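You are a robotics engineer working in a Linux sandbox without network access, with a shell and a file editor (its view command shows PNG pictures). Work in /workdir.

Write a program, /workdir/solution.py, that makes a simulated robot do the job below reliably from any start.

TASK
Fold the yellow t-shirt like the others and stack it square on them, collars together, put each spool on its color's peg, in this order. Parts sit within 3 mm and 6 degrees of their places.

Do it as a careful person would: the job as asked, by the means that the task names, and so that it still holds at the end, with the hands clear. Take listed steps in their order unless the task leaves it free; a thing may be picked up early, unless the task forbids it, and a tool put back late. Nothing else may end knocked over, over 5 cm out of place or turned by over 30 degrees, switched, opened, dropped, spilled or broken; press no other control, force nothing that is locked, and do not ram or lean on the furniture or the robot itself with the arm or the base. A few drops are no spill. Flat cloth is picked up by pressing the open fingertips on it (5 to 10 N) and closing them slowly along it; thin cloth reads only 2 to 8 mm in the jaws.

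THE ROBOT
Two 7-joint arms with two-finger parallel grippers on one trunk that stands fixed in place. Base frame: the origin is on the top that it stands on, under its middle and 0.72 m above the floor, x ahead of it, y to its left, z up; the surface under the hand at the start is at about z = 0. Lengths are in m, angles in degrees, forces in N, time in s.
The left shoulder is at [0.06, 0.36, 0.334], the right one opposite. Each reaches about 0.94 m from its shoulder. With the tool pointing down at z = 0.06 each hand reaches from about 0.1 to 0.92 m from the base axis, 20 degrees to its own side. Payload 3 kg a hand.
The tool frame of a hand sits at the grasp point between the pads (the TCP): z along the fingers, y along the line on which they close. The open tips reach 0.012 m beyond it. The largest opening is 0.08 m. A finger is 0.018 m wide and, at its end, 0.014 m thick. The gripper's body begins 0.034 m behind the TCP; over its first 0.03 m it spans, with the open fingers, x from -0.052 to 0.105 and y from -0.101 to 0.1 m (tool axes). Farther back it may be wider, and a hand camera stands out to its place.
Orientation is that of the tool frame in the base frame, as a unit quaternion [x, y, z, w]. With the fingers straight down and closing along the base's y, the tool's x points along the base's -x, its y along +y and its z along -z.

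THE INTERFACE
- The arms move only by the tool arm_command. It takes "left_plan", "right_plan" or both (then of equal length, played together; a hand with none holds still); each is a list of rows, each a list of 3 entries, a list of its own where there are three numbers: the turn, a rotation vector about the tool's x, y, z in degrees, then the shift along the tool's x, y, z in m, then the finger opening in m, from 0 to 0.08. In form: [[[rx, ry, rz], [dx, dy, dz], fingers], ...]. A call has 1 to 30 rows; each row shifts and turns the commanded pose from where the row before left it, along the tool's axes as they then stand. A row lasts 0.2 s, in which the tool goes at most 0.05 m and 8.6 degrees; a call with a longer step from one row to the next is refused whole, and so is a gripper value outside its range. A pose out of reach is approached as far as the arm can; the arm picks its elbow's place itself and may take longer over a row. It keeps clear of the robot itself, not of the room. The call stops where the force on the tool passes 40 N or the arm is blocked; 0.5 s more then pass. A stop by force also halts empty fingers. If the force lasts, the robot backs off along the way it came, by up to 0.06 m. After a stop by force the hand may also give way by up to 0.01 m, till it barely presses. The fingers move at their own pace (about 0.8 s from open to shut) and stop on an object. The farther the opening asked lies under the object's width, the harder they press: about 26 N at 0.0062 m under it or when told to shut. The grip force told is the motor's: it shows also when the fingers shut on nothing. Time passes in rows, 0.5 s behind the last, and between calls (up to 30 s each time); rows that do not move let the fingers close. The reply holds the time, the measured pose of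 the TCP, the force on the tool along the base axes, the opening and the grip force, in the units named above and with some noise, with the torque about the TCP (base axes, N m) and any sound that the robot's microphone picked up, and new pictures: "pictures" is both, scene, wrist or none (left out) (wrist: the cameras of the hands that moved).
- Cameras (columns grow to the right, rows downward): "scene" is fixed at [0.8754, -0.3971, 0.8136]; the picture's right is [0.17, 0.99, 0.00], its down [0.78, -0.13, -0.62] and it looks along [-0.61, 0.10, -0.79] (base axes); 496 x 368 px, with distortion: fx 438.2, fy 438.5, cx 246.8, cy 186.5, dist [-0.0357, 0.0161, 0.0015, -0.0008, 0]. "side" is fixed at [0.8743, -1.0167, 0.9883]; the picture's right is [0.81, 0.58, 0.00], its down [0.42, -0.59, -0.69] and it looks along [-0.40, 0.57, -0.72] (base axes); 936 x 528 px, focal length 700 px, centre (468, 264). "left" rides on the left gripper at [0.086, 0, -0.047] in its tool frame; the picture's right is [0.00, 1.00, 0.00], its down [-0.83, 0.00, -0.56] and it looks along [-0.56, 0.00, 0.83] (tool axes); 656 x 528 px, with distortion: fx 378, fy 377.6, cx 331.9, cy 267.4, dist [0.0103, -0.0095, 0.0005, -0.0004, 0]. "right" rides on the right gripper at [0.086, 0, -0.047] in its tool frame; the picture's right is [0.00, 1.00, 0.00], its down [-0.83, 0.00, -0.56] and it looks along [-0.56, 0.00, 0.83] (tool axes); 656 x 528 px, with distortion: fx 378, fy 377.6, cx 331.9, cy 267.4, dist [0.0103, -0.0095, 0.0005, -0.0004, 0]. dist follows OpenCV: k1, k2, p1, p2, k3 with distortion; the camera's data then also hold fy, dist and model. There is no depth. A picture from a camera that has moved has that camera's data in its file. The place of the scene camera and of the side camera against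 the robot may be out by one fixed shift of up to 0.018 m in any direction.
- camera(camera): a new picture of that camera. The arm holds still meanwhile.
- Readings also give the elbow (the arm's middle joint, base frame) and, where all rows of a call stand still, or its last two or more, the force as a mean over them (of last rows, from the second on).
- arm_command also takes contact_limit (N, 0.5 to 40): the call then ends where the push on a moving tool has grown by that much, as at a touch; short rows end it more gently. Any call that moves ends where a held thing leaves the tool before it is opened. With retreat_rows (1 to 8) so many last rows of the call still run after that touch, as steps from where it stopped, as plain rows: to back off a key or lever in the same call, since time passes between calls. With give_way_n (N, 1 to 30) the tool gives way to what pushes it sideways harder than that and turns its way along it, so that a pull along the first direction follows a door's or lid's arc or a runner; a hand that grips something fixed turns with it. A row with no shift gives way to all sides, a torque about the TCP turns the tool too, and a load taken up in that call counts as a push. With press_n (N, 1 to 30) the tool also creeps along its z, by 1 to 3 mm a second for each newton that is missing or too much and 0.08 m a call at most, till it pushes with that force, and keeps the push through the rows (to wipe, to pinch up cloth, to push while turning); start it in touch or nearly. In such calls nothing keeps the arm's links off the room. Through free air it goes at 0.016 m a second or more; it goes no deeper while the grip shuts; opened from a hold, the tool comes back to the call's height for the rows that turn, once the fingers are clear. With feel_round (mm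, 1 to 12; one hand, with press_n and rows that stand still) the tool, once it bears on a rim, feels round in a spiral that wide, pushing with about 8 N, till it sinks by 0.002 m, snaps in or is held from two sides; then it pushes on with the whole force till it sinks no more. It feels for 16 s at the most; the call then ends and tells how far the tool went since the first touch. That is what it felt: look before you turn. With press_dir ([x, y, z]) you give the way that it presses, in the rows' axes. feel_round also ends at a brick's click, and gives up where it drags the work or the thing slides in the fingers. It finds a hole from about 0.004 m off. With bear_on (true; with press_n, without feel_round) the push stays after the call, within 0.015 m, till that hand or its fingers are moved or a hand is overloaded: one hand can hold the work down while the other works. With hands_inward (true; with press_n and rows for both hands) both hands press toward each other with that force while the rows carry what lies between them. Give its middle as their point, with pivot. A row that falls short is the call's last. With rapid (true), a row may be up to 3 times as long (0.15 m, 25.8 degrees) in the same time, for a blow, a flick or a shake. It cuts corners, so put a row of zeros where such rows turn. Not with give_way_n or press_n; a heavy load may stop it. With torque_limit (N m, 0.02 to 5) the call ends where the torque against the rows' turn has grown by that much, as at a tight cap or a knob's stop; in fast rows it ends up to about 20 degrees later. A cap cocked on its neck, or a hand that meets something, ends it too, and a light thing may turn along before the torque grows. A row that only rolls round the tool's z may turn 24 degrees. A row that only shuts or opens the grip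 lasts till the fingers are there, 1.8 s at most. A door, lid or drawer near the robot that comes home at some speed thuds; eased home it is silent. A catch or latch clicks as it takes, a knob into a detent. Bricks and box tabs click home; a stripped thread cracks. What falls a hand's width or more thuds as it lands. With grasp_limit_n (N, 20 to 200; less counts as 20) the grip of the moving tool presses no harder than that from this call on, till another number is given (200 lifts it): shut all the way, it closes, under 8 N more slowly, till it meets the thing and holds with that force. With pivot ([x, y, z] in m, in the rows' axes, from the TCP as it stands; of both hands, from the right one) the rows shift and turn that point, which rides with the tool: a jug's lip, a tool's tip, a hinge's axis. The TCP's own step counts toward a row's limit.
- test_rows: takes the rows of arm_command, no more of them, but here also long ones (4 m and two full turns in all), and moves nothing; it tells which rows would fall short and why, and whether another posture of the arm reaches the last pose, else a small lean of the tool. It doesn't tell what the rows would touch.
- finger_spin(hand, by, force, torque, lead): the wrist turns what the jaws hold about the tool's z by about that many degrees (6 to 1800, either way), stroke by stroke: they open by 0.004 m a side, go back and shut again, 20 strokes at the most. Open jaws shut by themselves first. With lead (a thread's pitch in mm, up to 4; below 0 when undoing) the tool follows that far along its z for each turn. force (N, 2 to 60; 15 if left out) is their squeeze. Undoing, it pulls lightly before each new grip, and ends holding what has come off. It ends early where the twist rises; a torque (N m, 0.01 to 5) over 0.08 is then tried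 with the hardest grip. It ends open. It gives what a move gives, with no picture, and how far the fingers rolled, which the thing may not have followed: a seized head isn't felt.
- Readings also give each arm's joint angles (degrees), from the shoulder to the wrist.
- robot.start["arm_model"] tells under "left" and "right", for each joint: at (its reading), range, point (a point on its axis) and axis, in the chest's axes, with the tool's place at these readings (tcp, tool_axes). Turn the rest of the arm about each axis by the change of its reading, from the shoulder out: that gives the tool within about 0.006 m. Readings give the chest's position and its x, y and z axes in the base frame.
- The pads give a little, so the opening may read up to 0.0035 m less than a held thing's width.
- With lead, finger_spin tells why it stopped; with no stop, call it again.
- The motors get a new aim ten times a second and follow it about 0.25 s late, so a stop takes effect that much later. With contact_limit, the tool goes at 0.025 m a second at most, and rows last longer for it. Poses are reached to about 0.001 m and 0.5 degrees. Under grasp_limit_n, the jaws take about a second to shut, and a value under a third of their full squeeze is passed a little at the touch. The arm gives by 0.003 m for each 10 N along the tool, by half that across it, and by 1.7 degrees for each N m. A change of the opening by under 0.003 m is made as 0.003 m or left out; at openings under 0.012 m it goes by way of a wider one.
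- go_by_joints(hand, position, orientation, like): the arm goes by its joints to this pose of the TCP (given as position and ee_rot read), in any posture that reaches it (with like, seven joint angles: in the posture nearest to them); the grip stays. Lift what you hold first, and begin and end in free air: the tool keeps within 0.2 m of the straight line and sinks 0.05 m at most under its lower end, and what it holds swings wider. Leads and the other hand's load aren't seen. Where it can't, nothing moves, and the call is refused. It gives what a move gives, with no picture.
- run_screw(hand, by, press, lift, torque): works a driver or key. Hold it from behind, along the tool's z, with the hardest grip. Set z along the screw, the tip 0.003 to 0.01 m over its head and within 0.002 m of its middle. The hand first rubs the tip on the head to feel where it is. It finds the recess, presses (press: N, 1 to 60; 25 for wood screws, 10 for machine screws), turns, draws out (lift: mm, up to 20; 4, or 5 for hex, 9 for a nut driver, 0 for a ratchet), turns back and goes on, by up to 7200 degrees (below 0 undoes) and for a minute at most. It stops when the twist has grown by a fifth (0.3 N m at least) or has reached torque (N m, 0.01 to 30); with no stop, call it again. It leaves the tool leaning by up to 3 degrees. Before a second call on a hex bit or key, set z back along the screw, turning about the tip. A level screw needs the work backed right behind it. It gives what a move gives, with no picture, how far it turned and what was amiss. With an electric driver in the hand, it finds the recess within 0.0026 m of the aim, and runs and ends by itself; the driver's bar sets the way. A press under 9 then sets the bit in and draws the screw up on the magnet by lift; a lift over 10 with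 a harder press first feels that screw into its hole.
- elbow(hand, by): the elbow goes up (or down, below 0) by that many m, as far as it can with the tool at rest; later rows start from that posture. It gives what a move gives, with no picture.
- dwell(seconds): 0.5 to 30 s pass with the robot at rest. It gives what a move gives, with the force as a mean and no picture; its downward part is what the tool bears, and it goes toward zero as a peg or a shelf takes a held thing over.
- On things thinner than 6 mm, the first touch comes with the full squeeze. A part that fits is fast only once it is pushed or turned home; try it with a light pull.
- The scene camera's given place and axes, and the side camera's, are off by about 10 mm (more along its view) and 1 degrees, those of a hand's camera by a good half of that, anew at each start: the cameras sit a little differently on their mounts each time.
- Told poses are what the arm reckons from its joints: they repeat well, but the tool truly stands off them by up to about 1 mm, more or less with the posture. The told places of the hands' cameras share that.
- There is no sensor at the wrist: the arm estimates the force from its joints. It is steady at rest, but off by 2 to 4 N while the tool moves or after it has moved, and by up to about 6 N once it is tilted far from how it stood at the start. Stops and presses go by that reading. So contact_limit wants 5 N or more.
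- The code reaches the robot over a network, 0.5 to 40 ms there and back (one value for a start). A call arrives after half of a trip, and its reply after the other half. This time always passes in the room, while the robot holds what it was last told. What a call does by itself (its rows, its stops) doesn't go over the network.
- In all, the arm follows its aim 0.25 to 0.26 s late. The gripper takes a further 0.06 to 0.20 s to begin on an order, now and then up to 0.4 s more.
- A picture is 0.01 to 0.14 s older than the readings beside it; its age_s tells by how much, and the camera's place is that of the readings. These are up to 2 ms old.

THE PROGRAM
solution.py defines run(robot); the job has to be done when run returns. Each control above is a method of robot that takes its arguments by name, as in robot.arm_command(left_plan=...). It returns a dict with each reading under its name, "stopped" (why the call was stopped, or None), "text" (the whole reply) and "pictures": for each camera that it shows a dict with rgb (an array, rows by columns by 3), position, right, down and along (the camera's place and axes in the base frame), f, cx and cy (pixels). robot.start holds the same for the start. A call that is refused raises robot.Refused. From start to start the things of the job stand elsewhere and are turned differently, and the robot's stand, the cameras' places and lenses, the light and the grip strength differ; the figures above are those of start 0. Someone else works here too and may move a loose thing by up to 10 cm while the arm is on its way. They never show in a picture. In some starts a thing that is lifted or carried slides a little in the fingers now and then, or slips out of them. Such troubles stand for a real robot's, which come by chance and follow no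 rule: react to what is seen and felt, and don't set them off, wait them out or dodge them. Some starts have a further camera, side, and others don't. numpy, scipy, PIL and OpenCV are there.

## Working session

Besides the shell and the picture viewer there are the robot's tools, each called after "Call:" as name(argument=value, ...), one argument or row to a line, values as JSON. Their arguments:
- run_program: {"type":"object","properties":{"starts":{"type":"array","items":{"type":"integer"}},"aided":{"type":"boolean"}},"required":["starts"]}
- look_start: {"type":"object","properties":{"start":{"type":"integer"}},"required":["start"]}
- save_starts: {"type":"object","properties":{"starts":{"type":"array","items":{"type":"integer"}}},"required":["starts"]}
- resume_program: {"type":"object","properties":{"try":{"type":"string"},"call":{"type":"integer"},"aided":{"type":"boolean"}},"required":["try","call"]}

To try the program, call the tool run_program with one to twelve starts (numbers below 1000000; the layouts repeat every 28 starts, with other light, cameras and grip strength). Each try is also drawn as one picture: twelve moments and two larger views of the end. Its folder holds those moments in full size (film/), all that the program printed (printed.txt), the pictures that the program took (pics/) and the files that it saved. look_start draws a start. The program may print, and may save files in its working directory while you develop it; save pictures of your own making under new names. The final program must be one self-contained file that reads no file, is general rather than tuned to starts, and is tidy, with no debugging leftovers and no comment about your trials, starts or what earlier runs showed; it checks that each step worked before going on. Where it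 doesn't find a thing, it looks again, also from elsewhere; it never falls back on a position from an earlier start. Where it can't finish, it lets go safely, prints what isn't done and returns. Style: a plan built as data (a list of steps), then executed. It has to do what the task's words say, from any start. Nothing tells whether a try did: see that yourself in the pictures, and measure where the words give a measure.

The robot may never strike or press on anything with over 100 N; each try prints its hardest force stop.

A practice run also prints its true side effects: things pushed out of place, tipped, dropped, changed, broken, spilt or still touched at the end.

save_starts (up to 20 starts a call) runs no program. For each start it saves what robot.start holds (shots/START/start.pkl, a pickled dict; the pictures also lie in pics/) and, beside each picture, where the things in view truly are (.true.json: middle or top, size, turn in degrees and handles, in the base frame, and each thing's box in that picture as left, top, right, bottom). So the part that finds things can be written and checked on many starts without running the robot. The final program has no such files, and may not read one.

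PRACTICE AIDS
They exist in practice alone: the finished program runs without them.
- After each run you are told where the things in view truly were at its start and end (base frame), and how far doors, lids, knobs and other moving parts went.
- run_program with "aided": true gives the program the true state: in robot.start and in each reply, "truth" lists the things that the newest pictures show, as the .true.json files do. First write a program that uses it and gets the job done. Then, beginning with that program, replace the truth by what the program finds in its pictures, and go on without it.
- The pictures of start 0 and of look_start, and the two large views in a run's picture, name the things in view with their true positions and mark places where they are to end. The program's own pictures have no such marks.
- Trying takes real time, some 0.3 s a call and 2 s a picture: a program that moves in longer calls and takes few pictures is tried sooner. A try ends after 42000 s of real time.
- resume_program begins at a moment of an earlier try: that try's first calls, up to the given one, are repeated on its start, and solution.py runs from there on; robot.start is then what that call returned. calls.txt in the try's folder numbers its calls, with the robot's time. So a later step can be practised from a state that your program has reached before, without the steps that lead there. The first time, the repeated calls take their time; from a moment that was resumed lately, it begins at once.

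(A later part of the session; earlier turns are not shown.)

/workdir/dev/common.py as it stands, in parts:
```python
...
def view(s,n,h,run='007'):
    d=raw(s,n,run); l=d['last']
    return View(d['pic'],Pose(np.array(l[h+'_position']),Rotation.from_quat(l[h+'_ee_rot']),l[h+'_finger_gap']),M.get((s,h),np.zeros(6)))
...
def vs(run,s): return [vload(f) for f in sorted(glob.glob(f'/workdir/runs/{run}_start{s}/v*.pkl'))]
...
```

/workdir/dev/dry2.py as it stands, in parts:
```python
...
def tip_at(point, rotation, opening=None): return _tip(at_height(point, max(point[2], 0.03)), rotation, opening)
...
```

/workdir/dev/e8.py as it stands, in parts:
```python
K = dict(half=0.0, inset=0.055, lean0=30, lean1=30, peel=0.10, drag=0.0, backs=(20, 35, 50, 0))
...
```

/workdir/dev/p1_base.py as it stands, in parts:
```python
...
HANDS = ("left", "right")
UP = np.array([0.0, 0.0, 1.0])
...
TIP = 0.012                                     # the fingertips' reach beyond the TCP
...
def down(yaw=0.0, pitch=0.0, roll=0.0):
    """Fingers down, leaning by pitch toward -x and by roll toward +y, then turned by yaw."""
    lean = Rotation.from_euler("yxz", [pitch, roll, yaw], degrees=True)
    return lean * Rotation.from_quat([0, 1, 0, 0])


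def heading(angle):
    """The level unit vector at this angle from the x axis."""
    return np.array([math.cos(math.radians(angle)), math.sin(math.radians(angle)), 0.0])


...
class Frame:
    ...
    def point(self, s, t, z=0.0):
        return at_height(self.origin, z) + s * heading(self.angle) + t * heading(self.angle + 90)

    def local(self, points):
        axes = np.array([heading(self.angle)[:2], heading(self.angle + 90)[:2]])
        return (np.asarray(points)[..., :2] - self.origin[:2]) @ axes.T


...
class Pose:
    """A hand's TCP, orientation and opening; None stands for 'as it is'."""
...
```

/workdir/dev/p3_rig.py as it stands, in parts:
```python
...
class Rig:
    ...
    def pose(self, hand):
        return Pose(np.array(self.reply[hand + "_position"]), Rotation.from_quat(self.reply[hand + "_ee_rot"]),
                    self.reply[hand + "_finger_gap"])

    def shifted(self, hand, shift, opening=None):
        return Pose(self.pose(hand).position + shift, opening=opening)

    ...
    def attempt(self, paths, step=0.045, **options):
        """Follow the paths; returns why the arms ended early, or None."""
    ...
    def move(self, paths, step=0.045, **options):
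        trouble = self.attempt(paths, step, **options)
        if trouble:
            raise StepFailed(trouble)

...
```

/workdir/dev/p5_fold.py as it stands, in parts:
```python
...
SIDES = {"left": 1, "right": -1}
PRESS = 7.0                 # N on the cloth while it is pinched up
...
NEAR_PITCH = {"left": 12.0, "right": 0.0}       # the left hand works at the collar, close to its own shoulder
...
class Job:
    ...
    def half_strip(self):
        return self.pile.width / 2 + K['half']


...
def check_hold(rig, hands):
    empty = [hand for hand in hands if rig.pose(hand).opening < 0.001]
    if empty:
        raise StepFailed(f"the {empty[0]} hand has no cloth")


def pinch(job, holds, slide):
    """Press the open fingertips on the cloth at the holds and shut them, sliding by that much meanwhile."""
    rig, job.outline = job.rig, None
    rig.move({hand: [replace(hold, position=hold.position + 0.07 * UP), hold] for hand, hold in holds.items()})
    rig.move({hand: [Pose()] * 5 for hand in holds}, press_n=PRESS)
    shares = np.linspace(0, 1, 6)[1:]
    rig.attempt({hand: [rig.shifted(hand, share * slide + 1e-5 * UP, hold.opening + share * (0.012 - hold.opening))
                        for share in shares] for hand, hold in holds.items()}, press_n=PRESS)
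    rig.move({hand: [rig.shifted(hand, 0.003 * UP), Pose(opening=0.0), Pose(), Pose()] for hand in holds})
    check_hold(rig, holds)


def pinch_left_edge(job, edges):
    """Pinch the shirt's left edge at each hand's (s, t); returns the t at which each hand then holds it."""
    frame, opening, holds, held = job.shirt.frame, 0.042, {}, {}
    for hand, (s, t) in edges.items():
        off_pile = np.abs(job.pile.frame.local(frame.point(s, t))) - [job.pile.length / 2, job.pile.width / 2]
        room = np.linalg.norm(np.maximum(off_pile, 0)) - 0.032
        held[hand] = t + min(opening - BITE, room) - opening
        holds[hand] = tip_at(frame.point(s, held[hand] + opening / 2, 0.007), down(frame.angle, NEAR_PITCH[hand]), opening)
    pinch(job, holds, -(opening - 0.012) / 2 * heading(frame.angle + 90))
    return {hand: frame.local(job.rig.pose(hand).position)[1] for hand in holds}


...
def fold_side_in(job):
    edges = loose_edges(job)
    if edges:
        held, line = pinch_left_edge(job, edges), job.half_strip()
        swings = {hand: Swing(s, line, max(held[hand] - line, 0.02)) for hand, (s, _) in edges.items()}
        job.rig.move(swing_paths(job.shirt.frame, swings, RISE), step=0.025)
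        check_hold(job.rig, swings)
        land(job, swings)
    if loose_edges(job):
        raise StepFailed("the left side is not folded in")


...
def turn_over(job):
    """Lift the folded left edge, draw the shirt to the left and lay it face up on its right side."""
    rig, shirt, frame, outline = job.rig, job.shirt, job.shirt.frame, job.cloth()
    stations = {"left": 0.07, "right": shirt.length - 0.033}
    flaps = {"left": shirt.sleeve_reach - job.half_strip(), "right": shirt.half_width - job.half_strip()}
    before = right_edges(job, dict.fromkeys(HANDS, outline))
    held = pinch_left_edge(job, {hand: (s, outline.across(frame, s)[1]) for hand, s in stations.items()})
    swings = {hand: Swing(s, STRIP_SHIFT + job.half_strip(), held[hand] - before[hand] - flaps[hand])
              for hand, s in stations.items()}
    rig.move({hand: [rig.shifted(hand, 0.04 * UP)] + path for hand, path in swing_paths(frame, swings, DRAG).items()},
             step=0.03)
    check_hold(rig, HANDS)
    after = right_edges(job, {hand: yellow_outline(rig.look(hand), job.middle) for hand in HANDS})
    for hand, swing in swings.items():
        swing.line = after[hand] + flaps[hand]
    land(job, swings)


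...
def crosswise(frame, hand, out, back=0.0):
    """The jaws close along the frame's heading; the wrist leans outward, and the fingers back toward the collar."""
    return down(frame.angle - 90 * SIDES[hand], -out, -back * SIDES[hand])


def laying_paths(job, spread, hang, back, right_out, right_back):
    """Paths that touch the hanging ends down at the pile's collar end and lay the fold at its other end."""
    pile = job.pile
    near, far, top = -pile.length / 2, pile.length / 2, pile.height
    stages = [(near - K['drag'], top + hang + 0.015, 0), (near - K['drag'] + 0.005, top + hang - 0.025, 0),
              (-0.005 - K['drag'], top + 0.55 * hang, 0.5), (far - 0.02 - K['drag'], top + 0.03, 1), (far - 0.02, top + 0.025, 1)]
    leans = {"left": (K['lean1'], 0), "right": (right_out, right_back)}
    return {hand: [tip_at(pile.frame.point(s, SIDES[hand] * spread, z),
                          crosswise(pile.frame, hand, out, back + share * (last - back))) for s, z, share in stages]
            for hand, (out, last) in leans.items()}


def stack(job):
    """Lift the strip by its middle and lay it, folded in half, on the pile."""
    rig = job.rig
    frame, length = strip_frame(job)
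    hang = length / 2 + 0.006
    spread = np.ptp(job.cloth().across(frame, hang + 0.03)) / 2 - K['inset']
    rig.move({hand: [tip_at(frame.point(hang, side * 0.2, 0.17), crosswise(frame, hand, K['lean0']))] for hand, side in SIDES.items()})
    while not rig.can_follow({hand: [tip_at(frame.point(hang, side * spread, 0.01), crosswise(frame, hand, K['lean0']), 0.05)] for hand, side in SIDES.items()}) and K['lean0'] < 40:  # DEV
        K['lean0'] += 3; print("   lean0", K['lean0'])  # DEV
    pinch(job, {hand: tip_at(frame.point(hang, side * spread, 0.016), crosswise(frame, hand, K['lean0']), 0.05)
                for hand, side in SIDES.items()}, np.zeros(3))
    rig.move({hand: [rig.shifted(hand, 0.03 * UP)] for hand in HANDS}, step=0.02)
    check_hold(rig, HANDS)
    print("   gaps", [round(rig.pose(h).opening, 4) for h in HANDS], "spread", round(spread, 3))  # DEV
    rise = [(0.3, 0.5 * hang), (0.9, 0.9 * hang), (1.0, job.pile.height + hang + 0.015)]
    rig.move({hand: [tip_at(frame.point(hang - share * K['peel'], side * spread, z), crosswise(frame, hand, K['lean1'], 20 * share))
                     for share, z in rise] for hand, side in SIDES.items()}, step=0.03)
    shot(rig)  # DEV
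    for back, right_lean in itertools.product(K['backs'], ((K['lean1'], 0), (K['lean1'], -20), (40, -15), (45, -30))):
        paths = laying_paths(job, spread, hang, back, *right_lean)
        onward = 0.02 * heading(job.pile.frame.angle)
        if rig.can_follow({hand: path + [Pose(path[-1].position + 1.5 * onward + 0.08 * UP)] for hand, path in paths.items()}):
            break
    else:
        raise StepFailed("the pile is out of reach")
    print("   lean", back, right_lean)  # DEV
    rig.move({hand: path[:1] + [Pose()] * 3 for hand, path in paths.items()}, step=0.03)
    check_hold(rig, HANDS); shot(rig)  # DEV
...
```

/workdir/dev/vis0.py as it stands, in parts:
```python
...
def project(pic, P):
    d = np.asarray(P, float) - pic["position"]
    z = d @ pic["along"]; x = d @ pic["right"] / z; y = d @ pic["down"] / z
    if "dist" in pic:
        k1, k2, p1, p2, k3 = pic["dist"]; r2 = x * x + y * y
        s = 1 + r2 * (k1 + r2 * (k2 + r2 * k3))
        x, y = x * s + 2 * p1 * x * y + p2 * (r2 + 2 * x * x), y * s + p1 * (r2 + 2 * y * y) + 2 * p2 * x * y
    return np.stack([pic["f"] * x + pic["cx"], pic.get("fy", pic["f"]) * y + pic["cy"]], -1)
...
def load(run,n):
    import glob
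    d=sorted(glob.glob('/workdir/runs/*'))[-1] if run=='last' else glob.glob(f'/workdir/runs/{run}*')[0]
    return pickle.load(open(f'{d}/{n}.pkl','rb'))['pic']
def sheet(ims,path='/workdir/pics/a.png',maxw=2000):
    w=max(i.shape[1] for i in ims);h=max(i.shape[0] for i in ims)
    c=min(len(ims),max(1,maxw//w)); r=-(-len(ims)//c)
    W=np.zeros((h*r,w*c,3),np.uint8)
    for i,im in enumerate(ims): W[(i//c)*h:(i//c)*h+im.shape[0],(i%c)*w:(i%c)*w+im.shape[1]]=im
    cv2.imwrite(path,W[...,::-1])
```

View /workdir/pics/a.png

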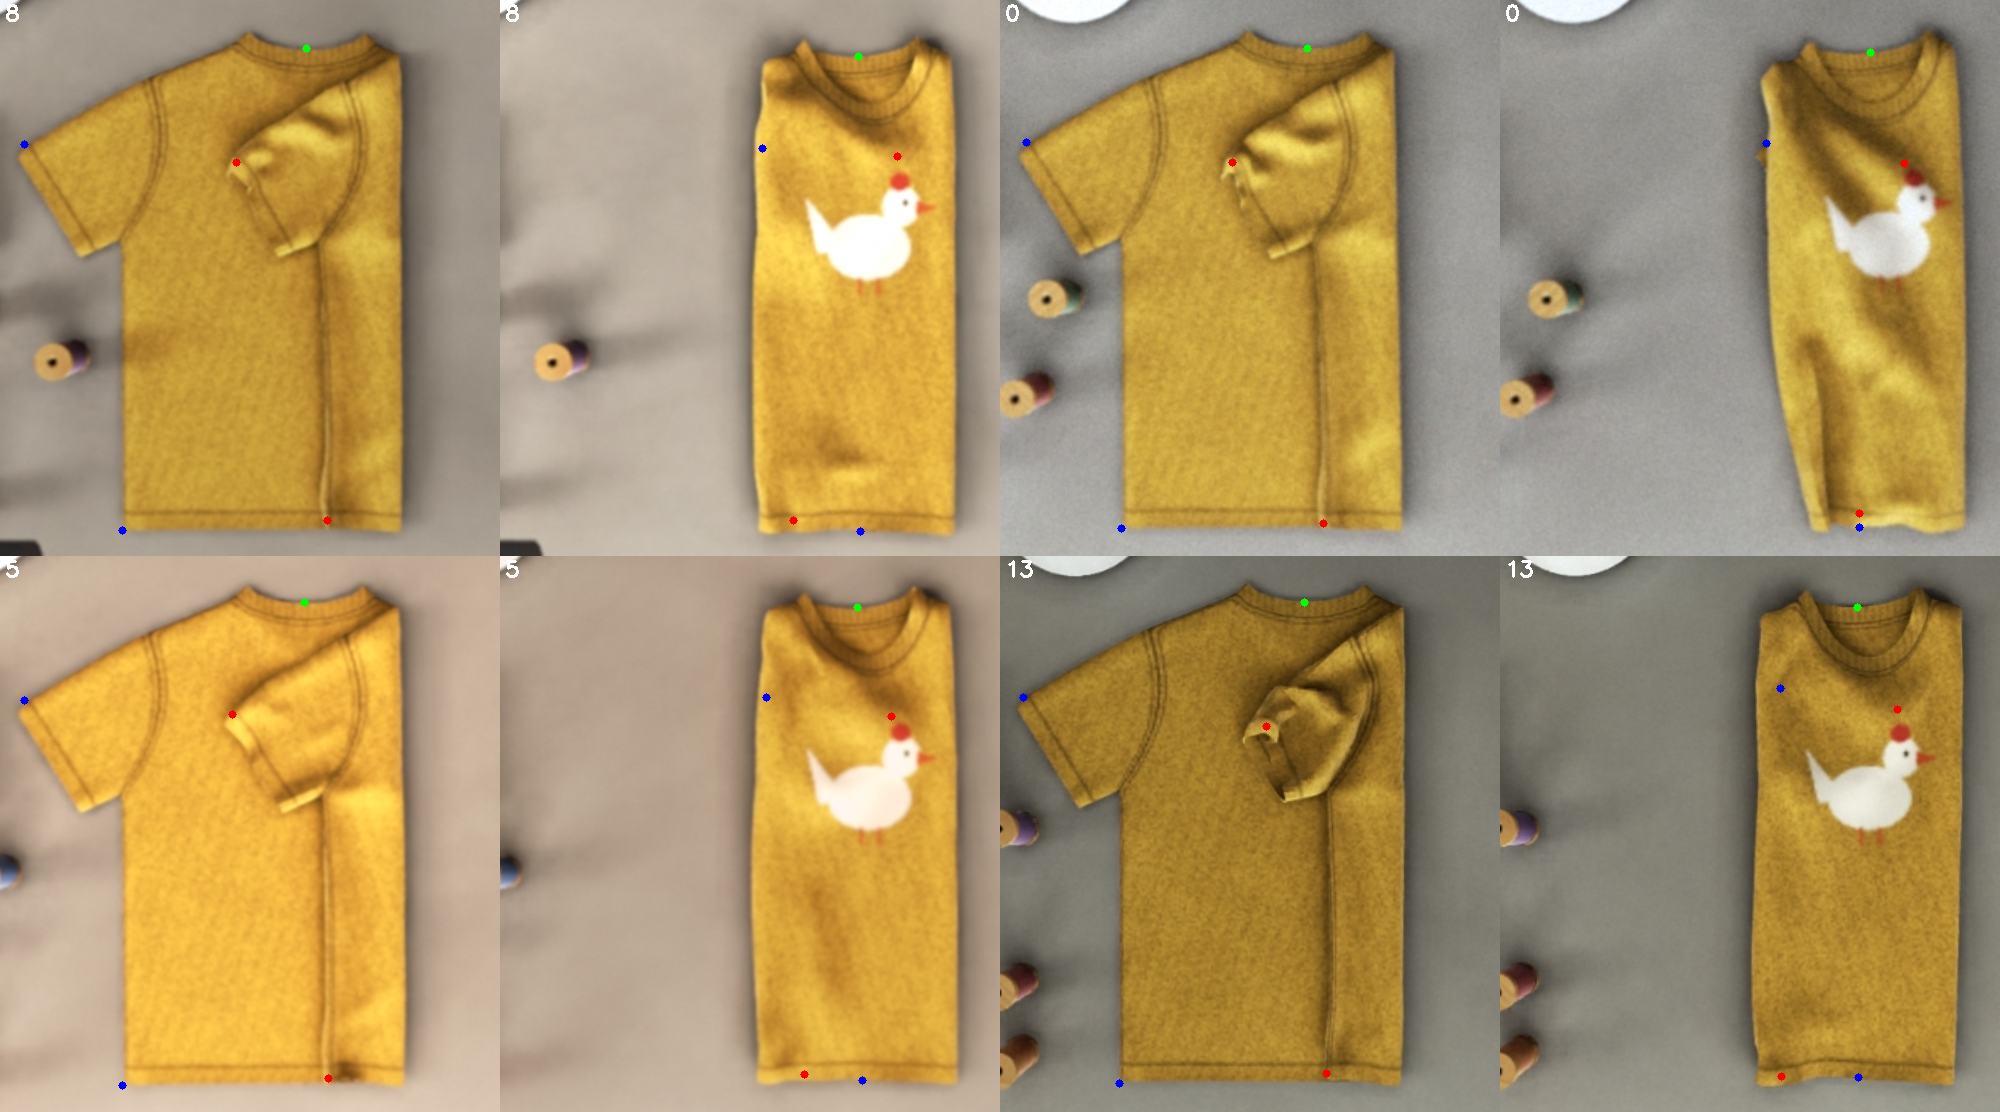

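```bash
cd /workdir; for s in 2 8 11 0 5 9 1 13 3 18 25; do echo "== $s"; grep "^t=" runs/013_start$s/log.txt | grep -A1 press_n | grep "^t=" | tail -3 | sed -E 's/\{[^}]*\}//; s/\[ *[-0-9.]+ +[-0-9.]+ +([-0-9.]+) *\]/\1/g' | cut -c1-170; done
```

```text
== 2
t=99.0 v14  None | l 0.0212 F=1.3 gap=0.0496 g=0 r 0.0187 F=6.4 gap=0.0496 g=0
t=103.0 v14  None | l 0.0191 F=6.6 gap=0.0122 g=2 r 0.0178 F=8.4 gap=0.0101 g=2
t=104.9 v14  None | l 0.0201 F=1.7 gap=0.0063 g=18 r 0.0187 F=0.5 gap=0.0042 g=27
== 8
t=100.0 v14  None | l 0.0197 F=3.3 gap=0.0495 g=0 r 0.0215 F=-0.4 gap=0.0499 g=0
t=101.9 v14  None | l 0.0193 F=7. gap=0.0106 g=3 r 0.0197 F=7. gap=0.0106 g=3
t=104.1 v14  None | l 0.0203 F=0.8 gap=0.0075 g=20 r 0.0209 F=2.8 gap=0.0048 g=29
== 11
t=103.2 v14  None | l 0.0213 F=1.9 gap=0.0500 g=0 r 0.0211 F=1.7 gap=0.0500 g=0
t=106.2 v14  None | l 0.019 F=7.4 gap=0.0118 g=0 r 0.0188 F=7.9 gap=0.0103 g=4
t=107.9 v14  None | l 0.0201 F=1.7 gap=0.0063 g=13 r 0.0197 F=1.6 gap=0.0061 g=13
== 0
t=92.8 v14  None | l 0.019 F=5.1 gap=0.0500 g=0 r 0.023 F=2.6 gap=0.0502 g=0
t=97.7 v14  None | l 0.0189 F=7.2 gap=0.0116 g=0 r 0.0174 F=6.5 gap=0.0114 g=0
t=99.8 v14  None | l 0.0193 F=0.9 gap=0.0068 g=15 r 0.0185 F=1. gap=0.0040 g=26
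== 5
t=95.1 v14  None | l 0.0189 F=6. gap=0.0495 g=0 r 0.019 F=5.9 gap=0.0500 g=0
t=98.8 v14  None | l 0.0188 F=7.6 gap=0.0110 g=4 r 0.019 F=7.4 gap=0.0123 g=0
t=100.5 v14  None | l 0.0193 F=2.2 gap=0.0077 g=14 r 0.0202 F=1.8 gap=0.0073 g=19
== 9
t=105.2 v15  None | l 0.0235 F=2.3 gap=0.0498 g=0 r 0.0232 F=1.8 gap=0.0502 g=0
t=107.6 v15  None | l 0.0193 F=7.9 gap=0.0119 g=2 r 0.0199 F=5.6 gap=0.0116 g=2
t=109.7 v15  None | l 0.0213 F=2.9 gap=0.0063 g=16 r 0.0219 F=0.9 gap=0.0040 g=25
== 1
t=96.2 v14  None | l 0.0191 F=2.8 gap=0.0499 g=0 r 0.0185 F=3.7 gap=0.0495 g=0
t=97.4 v14  stopped in row 2 (left hand): the arm was blocked; the commanded pose is now the measured one | l 0.0194 F=2.8 gap=0.0331 g=0 r 0.0187 F=0.8 gap=0.0329 g=0
t=103.5 v14  None | l 0.0217 F=0.7 gap=0.0070 g=10 r 0.0209 F=-1.4 gap=0.0083 g=10
== 13
t=99.7 v14  None | l 0.0228 F=1.4 gap=0.0500 g=0 r 0.0202 F=3.1 gap=0.0503 g=0
t=102.3 v14  None | l 0.0181 F=5.7 gap=0.0115 g=0 r 0.0187 F=8.5 gap=0.0115 g=6
t=108.4 v14  None | l 0.02 F=1.4 gap=0.0025 g=8 r 0.0206 F=2.8 gap=0.0053 g=43
== 3
t=101.6 v14  None | l 0.0198 F=1.9 gap=0.0500 g=0 r 0.021 F=3.9 gap=0.0497 g=0
t=104.0 v14  None | l 0.0188 F=9.8 gap=0.0101 g=3 r 0.0194 F=7.3 gap=0.0115 g=2
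t=110.1 v14  None | l 0.0196 F=2.1 gap=0.0068 g=10 r 0.0204 F=3.3 gap=0.0054 g=27
== 18
t=102.0 v14  None | l 0.0214 F=1.6 gap=0.0495 g=0 r 0.0193 F=9.5 gap=0.0495 g=0
t=109.4 v14  None | l 0.0192 F=8.5 gap=0.0129 g=0 r 0.0194 F=7.7 gap=0.0121 g=1
t=115.8 v14  None | l 0.0199 F=3. gap=0.0062 g=19 r 0.0206 F=1.4 gap=0.0066 g=20
== 25
t=97.5 v14  None | l 0.0192 F=6.1 gap=0.0502 g=0 r 0.0198 F=2.6 gap=0.0499 g=0
t=100.0 v14  stopped in row 5 (left hand): the held thing left the tool; the commanded pose is now the measured one | l 0.0199 F=2.5 gap=0.0106 g=2 r 0.0198 F=2.4 gap=0.0
t=106.1 v14  None | l 0.0224 F=-1. gap=0.0062 g=20 r 0.0227 F=0.5 gap=0.0067 g=16
```

```bash
cd /workdir; python - <<'E'
import cv2,numpy as np,sys
sys.path.insert(0,'dev')
from vis0 import sheet
import json,glob,pickle
ims=[]
for s in (5,1,18,25,8,2):
    st=pickle.load(open(f'shots/{s}/start.pkl','rb'))
    from vis0 import project
    T={}
    for f in glob.glob(f'shots/{s}/pics/*.true.json'):
        for t in json.load(open(f))['things']: T[t['name']]=t
    yc=T['yellow t-shirt']['centre'][1]
    for k in (1,2):
        im=cv2.imread(f'runs/013_start{s}/side{k}.png')[...,::-1]
        P=[0.3,yc+0.05,0.17] if k==1 else [0.3,0.28,0.17]
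        u,v=project(st['pictures']['side'],np.array(P)).astype(int)
        im=cv2.copyMakeBorder(im,200,200,200,200,0); c=im[v+200-110:v+200+110,u+200-110:u+200+110]
        ims.append(cv2.resize(c,None,fx=1.5,fy=1.5,interpolation=cv2.INTER_CUBIC))
sheet(ims)
E
```

```text
(no output)
```

View /workdir/pics/a.png

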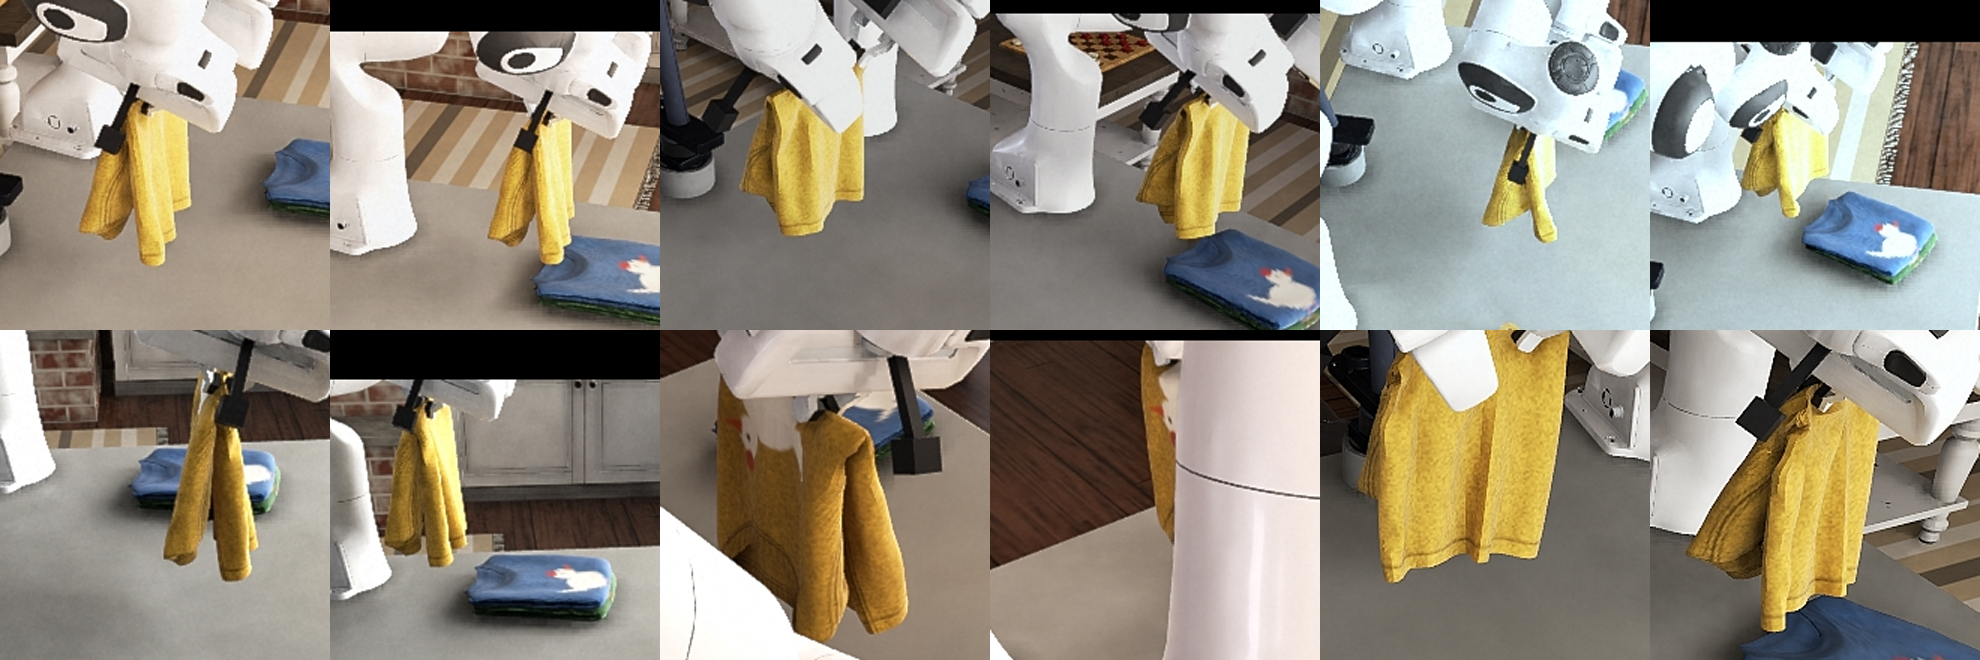

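```bash
cd /workdir; for s in 0 5; do grep "^t=" runs/013_start$s/log.txt | awk -F'[= ]' '$2>57 && $2<84' | cut -c1-200; echo; done; cd dev; cat > t_e.py <<'E'
from common import *
ims=[]
for s in (0,5):
    V=vs('013',s)
    ims+=[V[11].rgb,V[12].rgb]
sheet(ims,maxw=1400)
E
python t_e.py
```

```text
t=60.2 v11 {} None | l [ 0.2112 -0.0792  0.0195] F=[ 0.5 -0.7 -1. ] gap=0.0422 g=0 r [ 0.5502 -0.0707  0.02  ] F=[0.4 1.1 1. ] gap=0.0416 g=0
t=61.7 v11 {'press_n': 7.0} None | l [ 0.2109 -0.0794  0.0169] F=[-0.6  1.1  7.2] gap=0.0416 g=0 r [ 0.5508 -0.0704  0.0162] F=[-0.9  0.9  6.8] gap=0.0418 g=0
t=63.4 v11 {'press_n': 7.0} None | l [ 0.2115 -0.095   0.0171] F=[-1.1  2.1  8.2] gap=0.0101 g=0 r [ 0.5508 -0.0835  0.0165] F=[0.  4.3 7.2] gap=0.0099 g=3
t=69.5 v11 {} None | l [ 0.2109 -0.0937  0.0181] F=[ 1.3 -0.7  2. ] gap=0.0044 g=9 r [ 0.5504 -0.0853  0.017 ] F=[0.3 1.9 3.4] gap=0.0027 g=6
t=72.3 v11 {} None | l [ 0.2126 -0.0176  0.1509] F=[ 0.8  0.8 -1.7] gap=0.0042 g=8 r [ 0.5524 -0.0166  0.1585] F=[ 0.1  1.1 -1.5] gap=0.0027 g=6
t=76.9 v13 {} None | l [ 0.2099 -0.1625  0.0511] F=[ 1.8 -0.4 -1.4] gap=0.0042 g=8 r [ 0.5553 -0.1523  0.0515] F=[-1.   0.7  0.6] gap=0.0027 g=5
t=79.5 v13 {} None | l [ 0.2104 -0.197   0.1217] F=[-1.4  0.7  0.1] gap=0.0302 g=0 r [ 0.5558 -0.1872  0.121 ] F=[ 1.4 -0.4 -1.1] gap=0.0296 g=0
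t=80.6 v13 {} None | l [ 0.2092 -0.1969  0.1499] F=[ 0.7  0.3 -0.7] gap=0.0302 g=0 r [ 0.5563 -0.1867  0.1505] F=[ 1.6 -0.2 -0.2] gap=0.0296 g=0
t=82.7 v13 {} None | r [ 0.4693 -0.5004  0.2996] F=[-0.6  0.9 -1.3] gap=0.0800 g=0

t=57.5 v10 {} None | r [ 0.4704 -0.4992  0.2994] F=[1.5 1.5 0. ] gap=0.0798 g=0
t=59.6 v10 {} None | l [ 0.42   -0.0535  0.4516] F=[ 0.8  1.3 -3. ] gap=0.0800 g=0
t=65.0 v11 {} None | l [0.213  0.0273 0.0185] F=[ 1.2 -0.3 -0.4] gap=0.0420 g=0 r [0.5525 0.0337 0.0214] F=[1.5 0.1 0.5] gap=0.0418 g=0
t=66.6 v11 {'press_n': 7.0} None | l [0.2124 0.0265 0.0172] F=[3.7 0.4 8.5] gap=0.0415 g=0 r [0.5533 0.0337 0.0161] F=[-0.6  0.3  7.7] gap=0.0418 g=0
t=68.2 v11 {'press_n': 7.0} None | l [0.2125 0.0118 0.0175] F=[0.6 1.3 3.4] gap=0.0115 g=1 r [0.5537 0.0198 0.0162] F=[-0.2  3.6  8.1] gap=0.0100 g=3
t=70.3 v11 {} None | l [0.2125 0.0119 0.0184] F=[-0.2 -0.4 -1.7] gap=0.0043 g=21 r [0.5532 0.0177 0.0182] F=[0.6 0.9 3.8] gap=0.0030 g=21
t=73.1 v11 {} None | l [0.2124 0.083  0.1546] F=[ 1.1 -0.8 -2.7] gap=0.0043 g=21 r [0.554  0.0819 0.1559] F=[ 1.3  1.9 -0.1] gap=0.0030 g=20
t=77.5 v13 {} None | l [ 0.2097 -0.0638  0.0511] F=[ 1.2  0.9 -0.4] gap=0.0040 g=21 r [ 0.5555 -0.0643  0.0516] F=[0.1 2.1 1. ] gap=0.0030 g=21
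t=79.7 v13 {} None | l [ 0.2091 -0.0995  0.1213] F=[-0.2 -0.7 -1. ] gap=0.0300 g=0 r [ 0.5559 -0.0996  0.1209] F=[0.9 1.6 0.3] gap=0.0300 g=0
t=80.9 v13 {} None | l [ 0.2102 -0.0995  0.1498] F=[ 0.8  0.  -1.4] gap=0.0300 g=0 r [ 0.5561 -0.0994  0.1504] F=[0.1 1.8 0.5] gap=0.0300 g=0
```

View /workdir/pics/a.png

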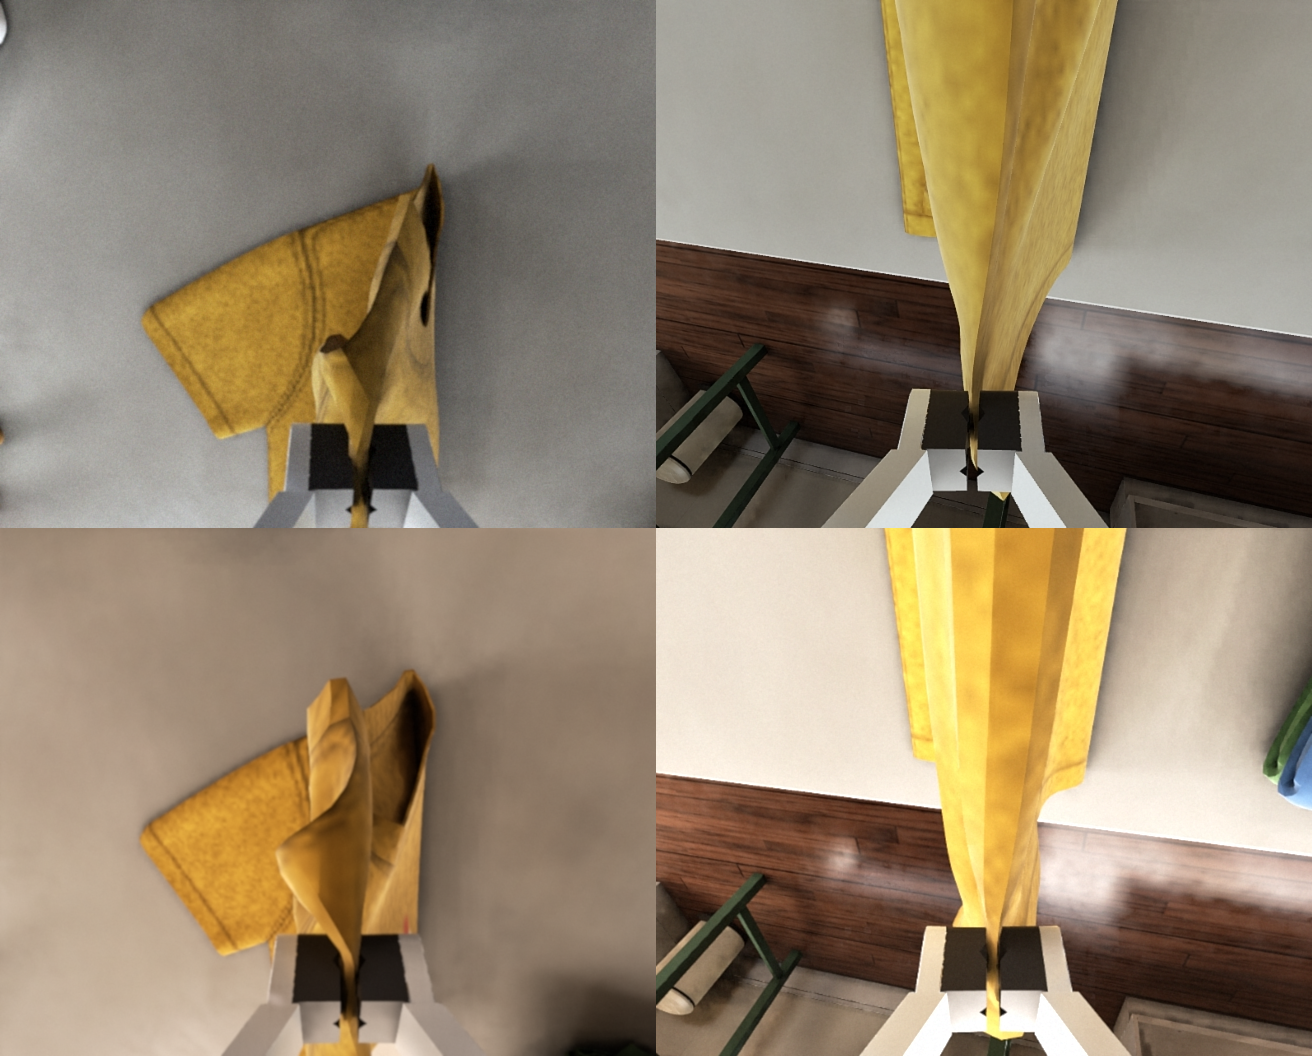

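```bash
cd /workdir
python - <<'E'
s=open('dev/p5_fold.py').read()
a=s.index('def pinch(job'); b=s.index('def pinch_left_edge')
s=s[:a]+'''def pinch(job, holds, slide):
    """Press the open fingertips on the cloth at the holds and shut them, sliding by that much meanwhile."""
    rig, job.outline = job.rig, None
    rig.move({hand: [hold] for hand, hold in holds.items()})
    for _ in range(4):
        rig.move({hand: [Pose()] * 5 for hand in holds}, press_n=PRESS)
        if all(rig.reply[hand + "_ft_force"][2] > 0.7 * PRESS for hand in holds):
            break
    shares = np.linspace(0, 1, 6)[1:]
    rig.attempt({hand: [rig.shifted(hand, share * slide + 1e-5 * UP, hold.opening + share * (0.012 - hold.opening))
                        for share in shares] for hand, hold in holds.items()}, press_n=PRESS)
    rig.move({hand: [rig.shifted(hand, 0.003 * UP), Pose(opening=0.0), Pose(), Pose()] for hand in holds})


def hover(rig, holds, height):
    rig.move({hand: [replace(hold, position=hold.position + height * UP)] for hand, hold in holds.items()})


'''+s[b:]
s=s.replace('''down(frame.angle, NEAR_PITCH[hand]), opening)
    pinch(job, holds, -(opening - 0.012) / 2 * heading(frame.angle + 90))
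''','''down(frame.angle, NEAR_PITCH[hand], roll), opening)
    hover(job.rig, holds, 0.07)
    pinch(job, holds, -(opening - 0.012) / 2 * heading(frame.angle + 90))
    check_hold(job.rig, holds)
''').replace("def pinch_left_edge(job, edges):","def pinch_left_edge(job, edges, roll=0):")
s=s.replace("held, line = pinch_left_edge(job, edges), job.half_strip()","held, line = pinch_left_edge(job, edges), job.half_strip() - K['deep']")
s=s.replace('''flaps = {"left": shirt.sleeve_reach - job.half_strip(), "right": shirt.half_width - job.half_strip()}''','''crease = job.half_strip() + K['deep']
    flaps = {"left": shirt.sleeve_reach - crease, "right": shirt.half_width - crease}''')
s=s.replace("for hand, s in stations.items()})\n    swings","for hand, s in stations.items()}, K['roll'])\n    swings")
a=s.index('    rig.move({hand: [tip_at(frame.point(hang, side * 0.2, 0.17)'); b=s.index('    print("   gaps"')
s=s[:a]+'''    rig.move({hand: [tip_at(frame.point(hang, side * 0.2, 0.17), crosswise(frame, hand, K['lean0']))] for hand, side in SIDES.items()})
    for outward in (0.0, 0.008, 0.016):
        holds = {hand: tip_at(frame.point(hang, side * (spread + outward), 0.011), crosswise(frame, hand, K['lean0']), 0.05)
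                 for hand, side in SIDES.items() if not 0.0055 < rig.pose(hand).opening < 0.02}
        if holds:
            if outward: print("   thin", [round(rig.pose(h).opening, 4) for h in HANDS])  # DEV
            if outward:
                rig.move({hand: [Pose(opening=0.05)] for hand in holds})
            hover(rig, holds, 0.01 if outward else 0.07)
            pinch(job, holds, np.zeros(3))
    rig.move({hand: [rig.shifted(hand, 0.03 * UP)] for hand in HANDS}, step=0.02)
    check_hold(rig, HANDS)
    spread = {hand: frame.local(rig.pose(hand).position + rig.pose(hand).rotation.apply([0, 0, TIP]))[1] for hand in HANDS}
'''+s[b:]
s=s.replace('"spread", round(spread, 3))','"spread", np.round(list(spread.values()), 3))')
s=s.replace("frame.point(hang - share * K['peel'], side * spread, z)","frame.point(hang - share * K['peel'], spread[hand], z)")
s=s.replace("pile.frame.point(s, SIDES[hand] * spread, z)","pile.frame.point(s, spread[hand], z)")
open('dev/p5_fold.py','w').write(s)
E
cd dev; cat > t_f.py <<'E'
from common import *
ims=[]
for s,n in [(0,'sp0'),(2,'sp1'),(3,'sp2'),(4,'near0'),(9,'board0'),(11,'board1'),(13,'sp0'),(18,'sp1'),(22,'near1')]:
    v=view(s,n,'right'); ims.append(v.rgb); print(s,n,v.position.round(3),v.hand.rotation.as_euler('yxz',degrees=True).round())
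sheet(ims)
E
python t_f.py
```

```text
0 sp0 [ 0.413 -0.497  0.412] [-155.   -0.   -0.]
2 sp1 [ 0.318 -0.437  0.286] [-170.   -0.   -0.]
3 sp2 [ 0.414 -0.437  0.37 ] [-155.   -0.    0.]
4 near0 [ 0.368 -0.272  0.19 ] [-150.   -0.   -0.]
9 board0 [ 0.275 -0.441  0.225] [-150.    0.    0.]
11 board1 [ 0.23  -0.44   0.212] [-150.    0.    0.]
13 sp0 [ 0.414 -0.496  0.396] [-155.   -0.   -0.]
18 sp1 [ 0.315 -0.489  0.293] [-170.    0.   -0.]
22 near1 [ 0.483 -0.377  0.21 ] [-150.   -0.    0.]
```

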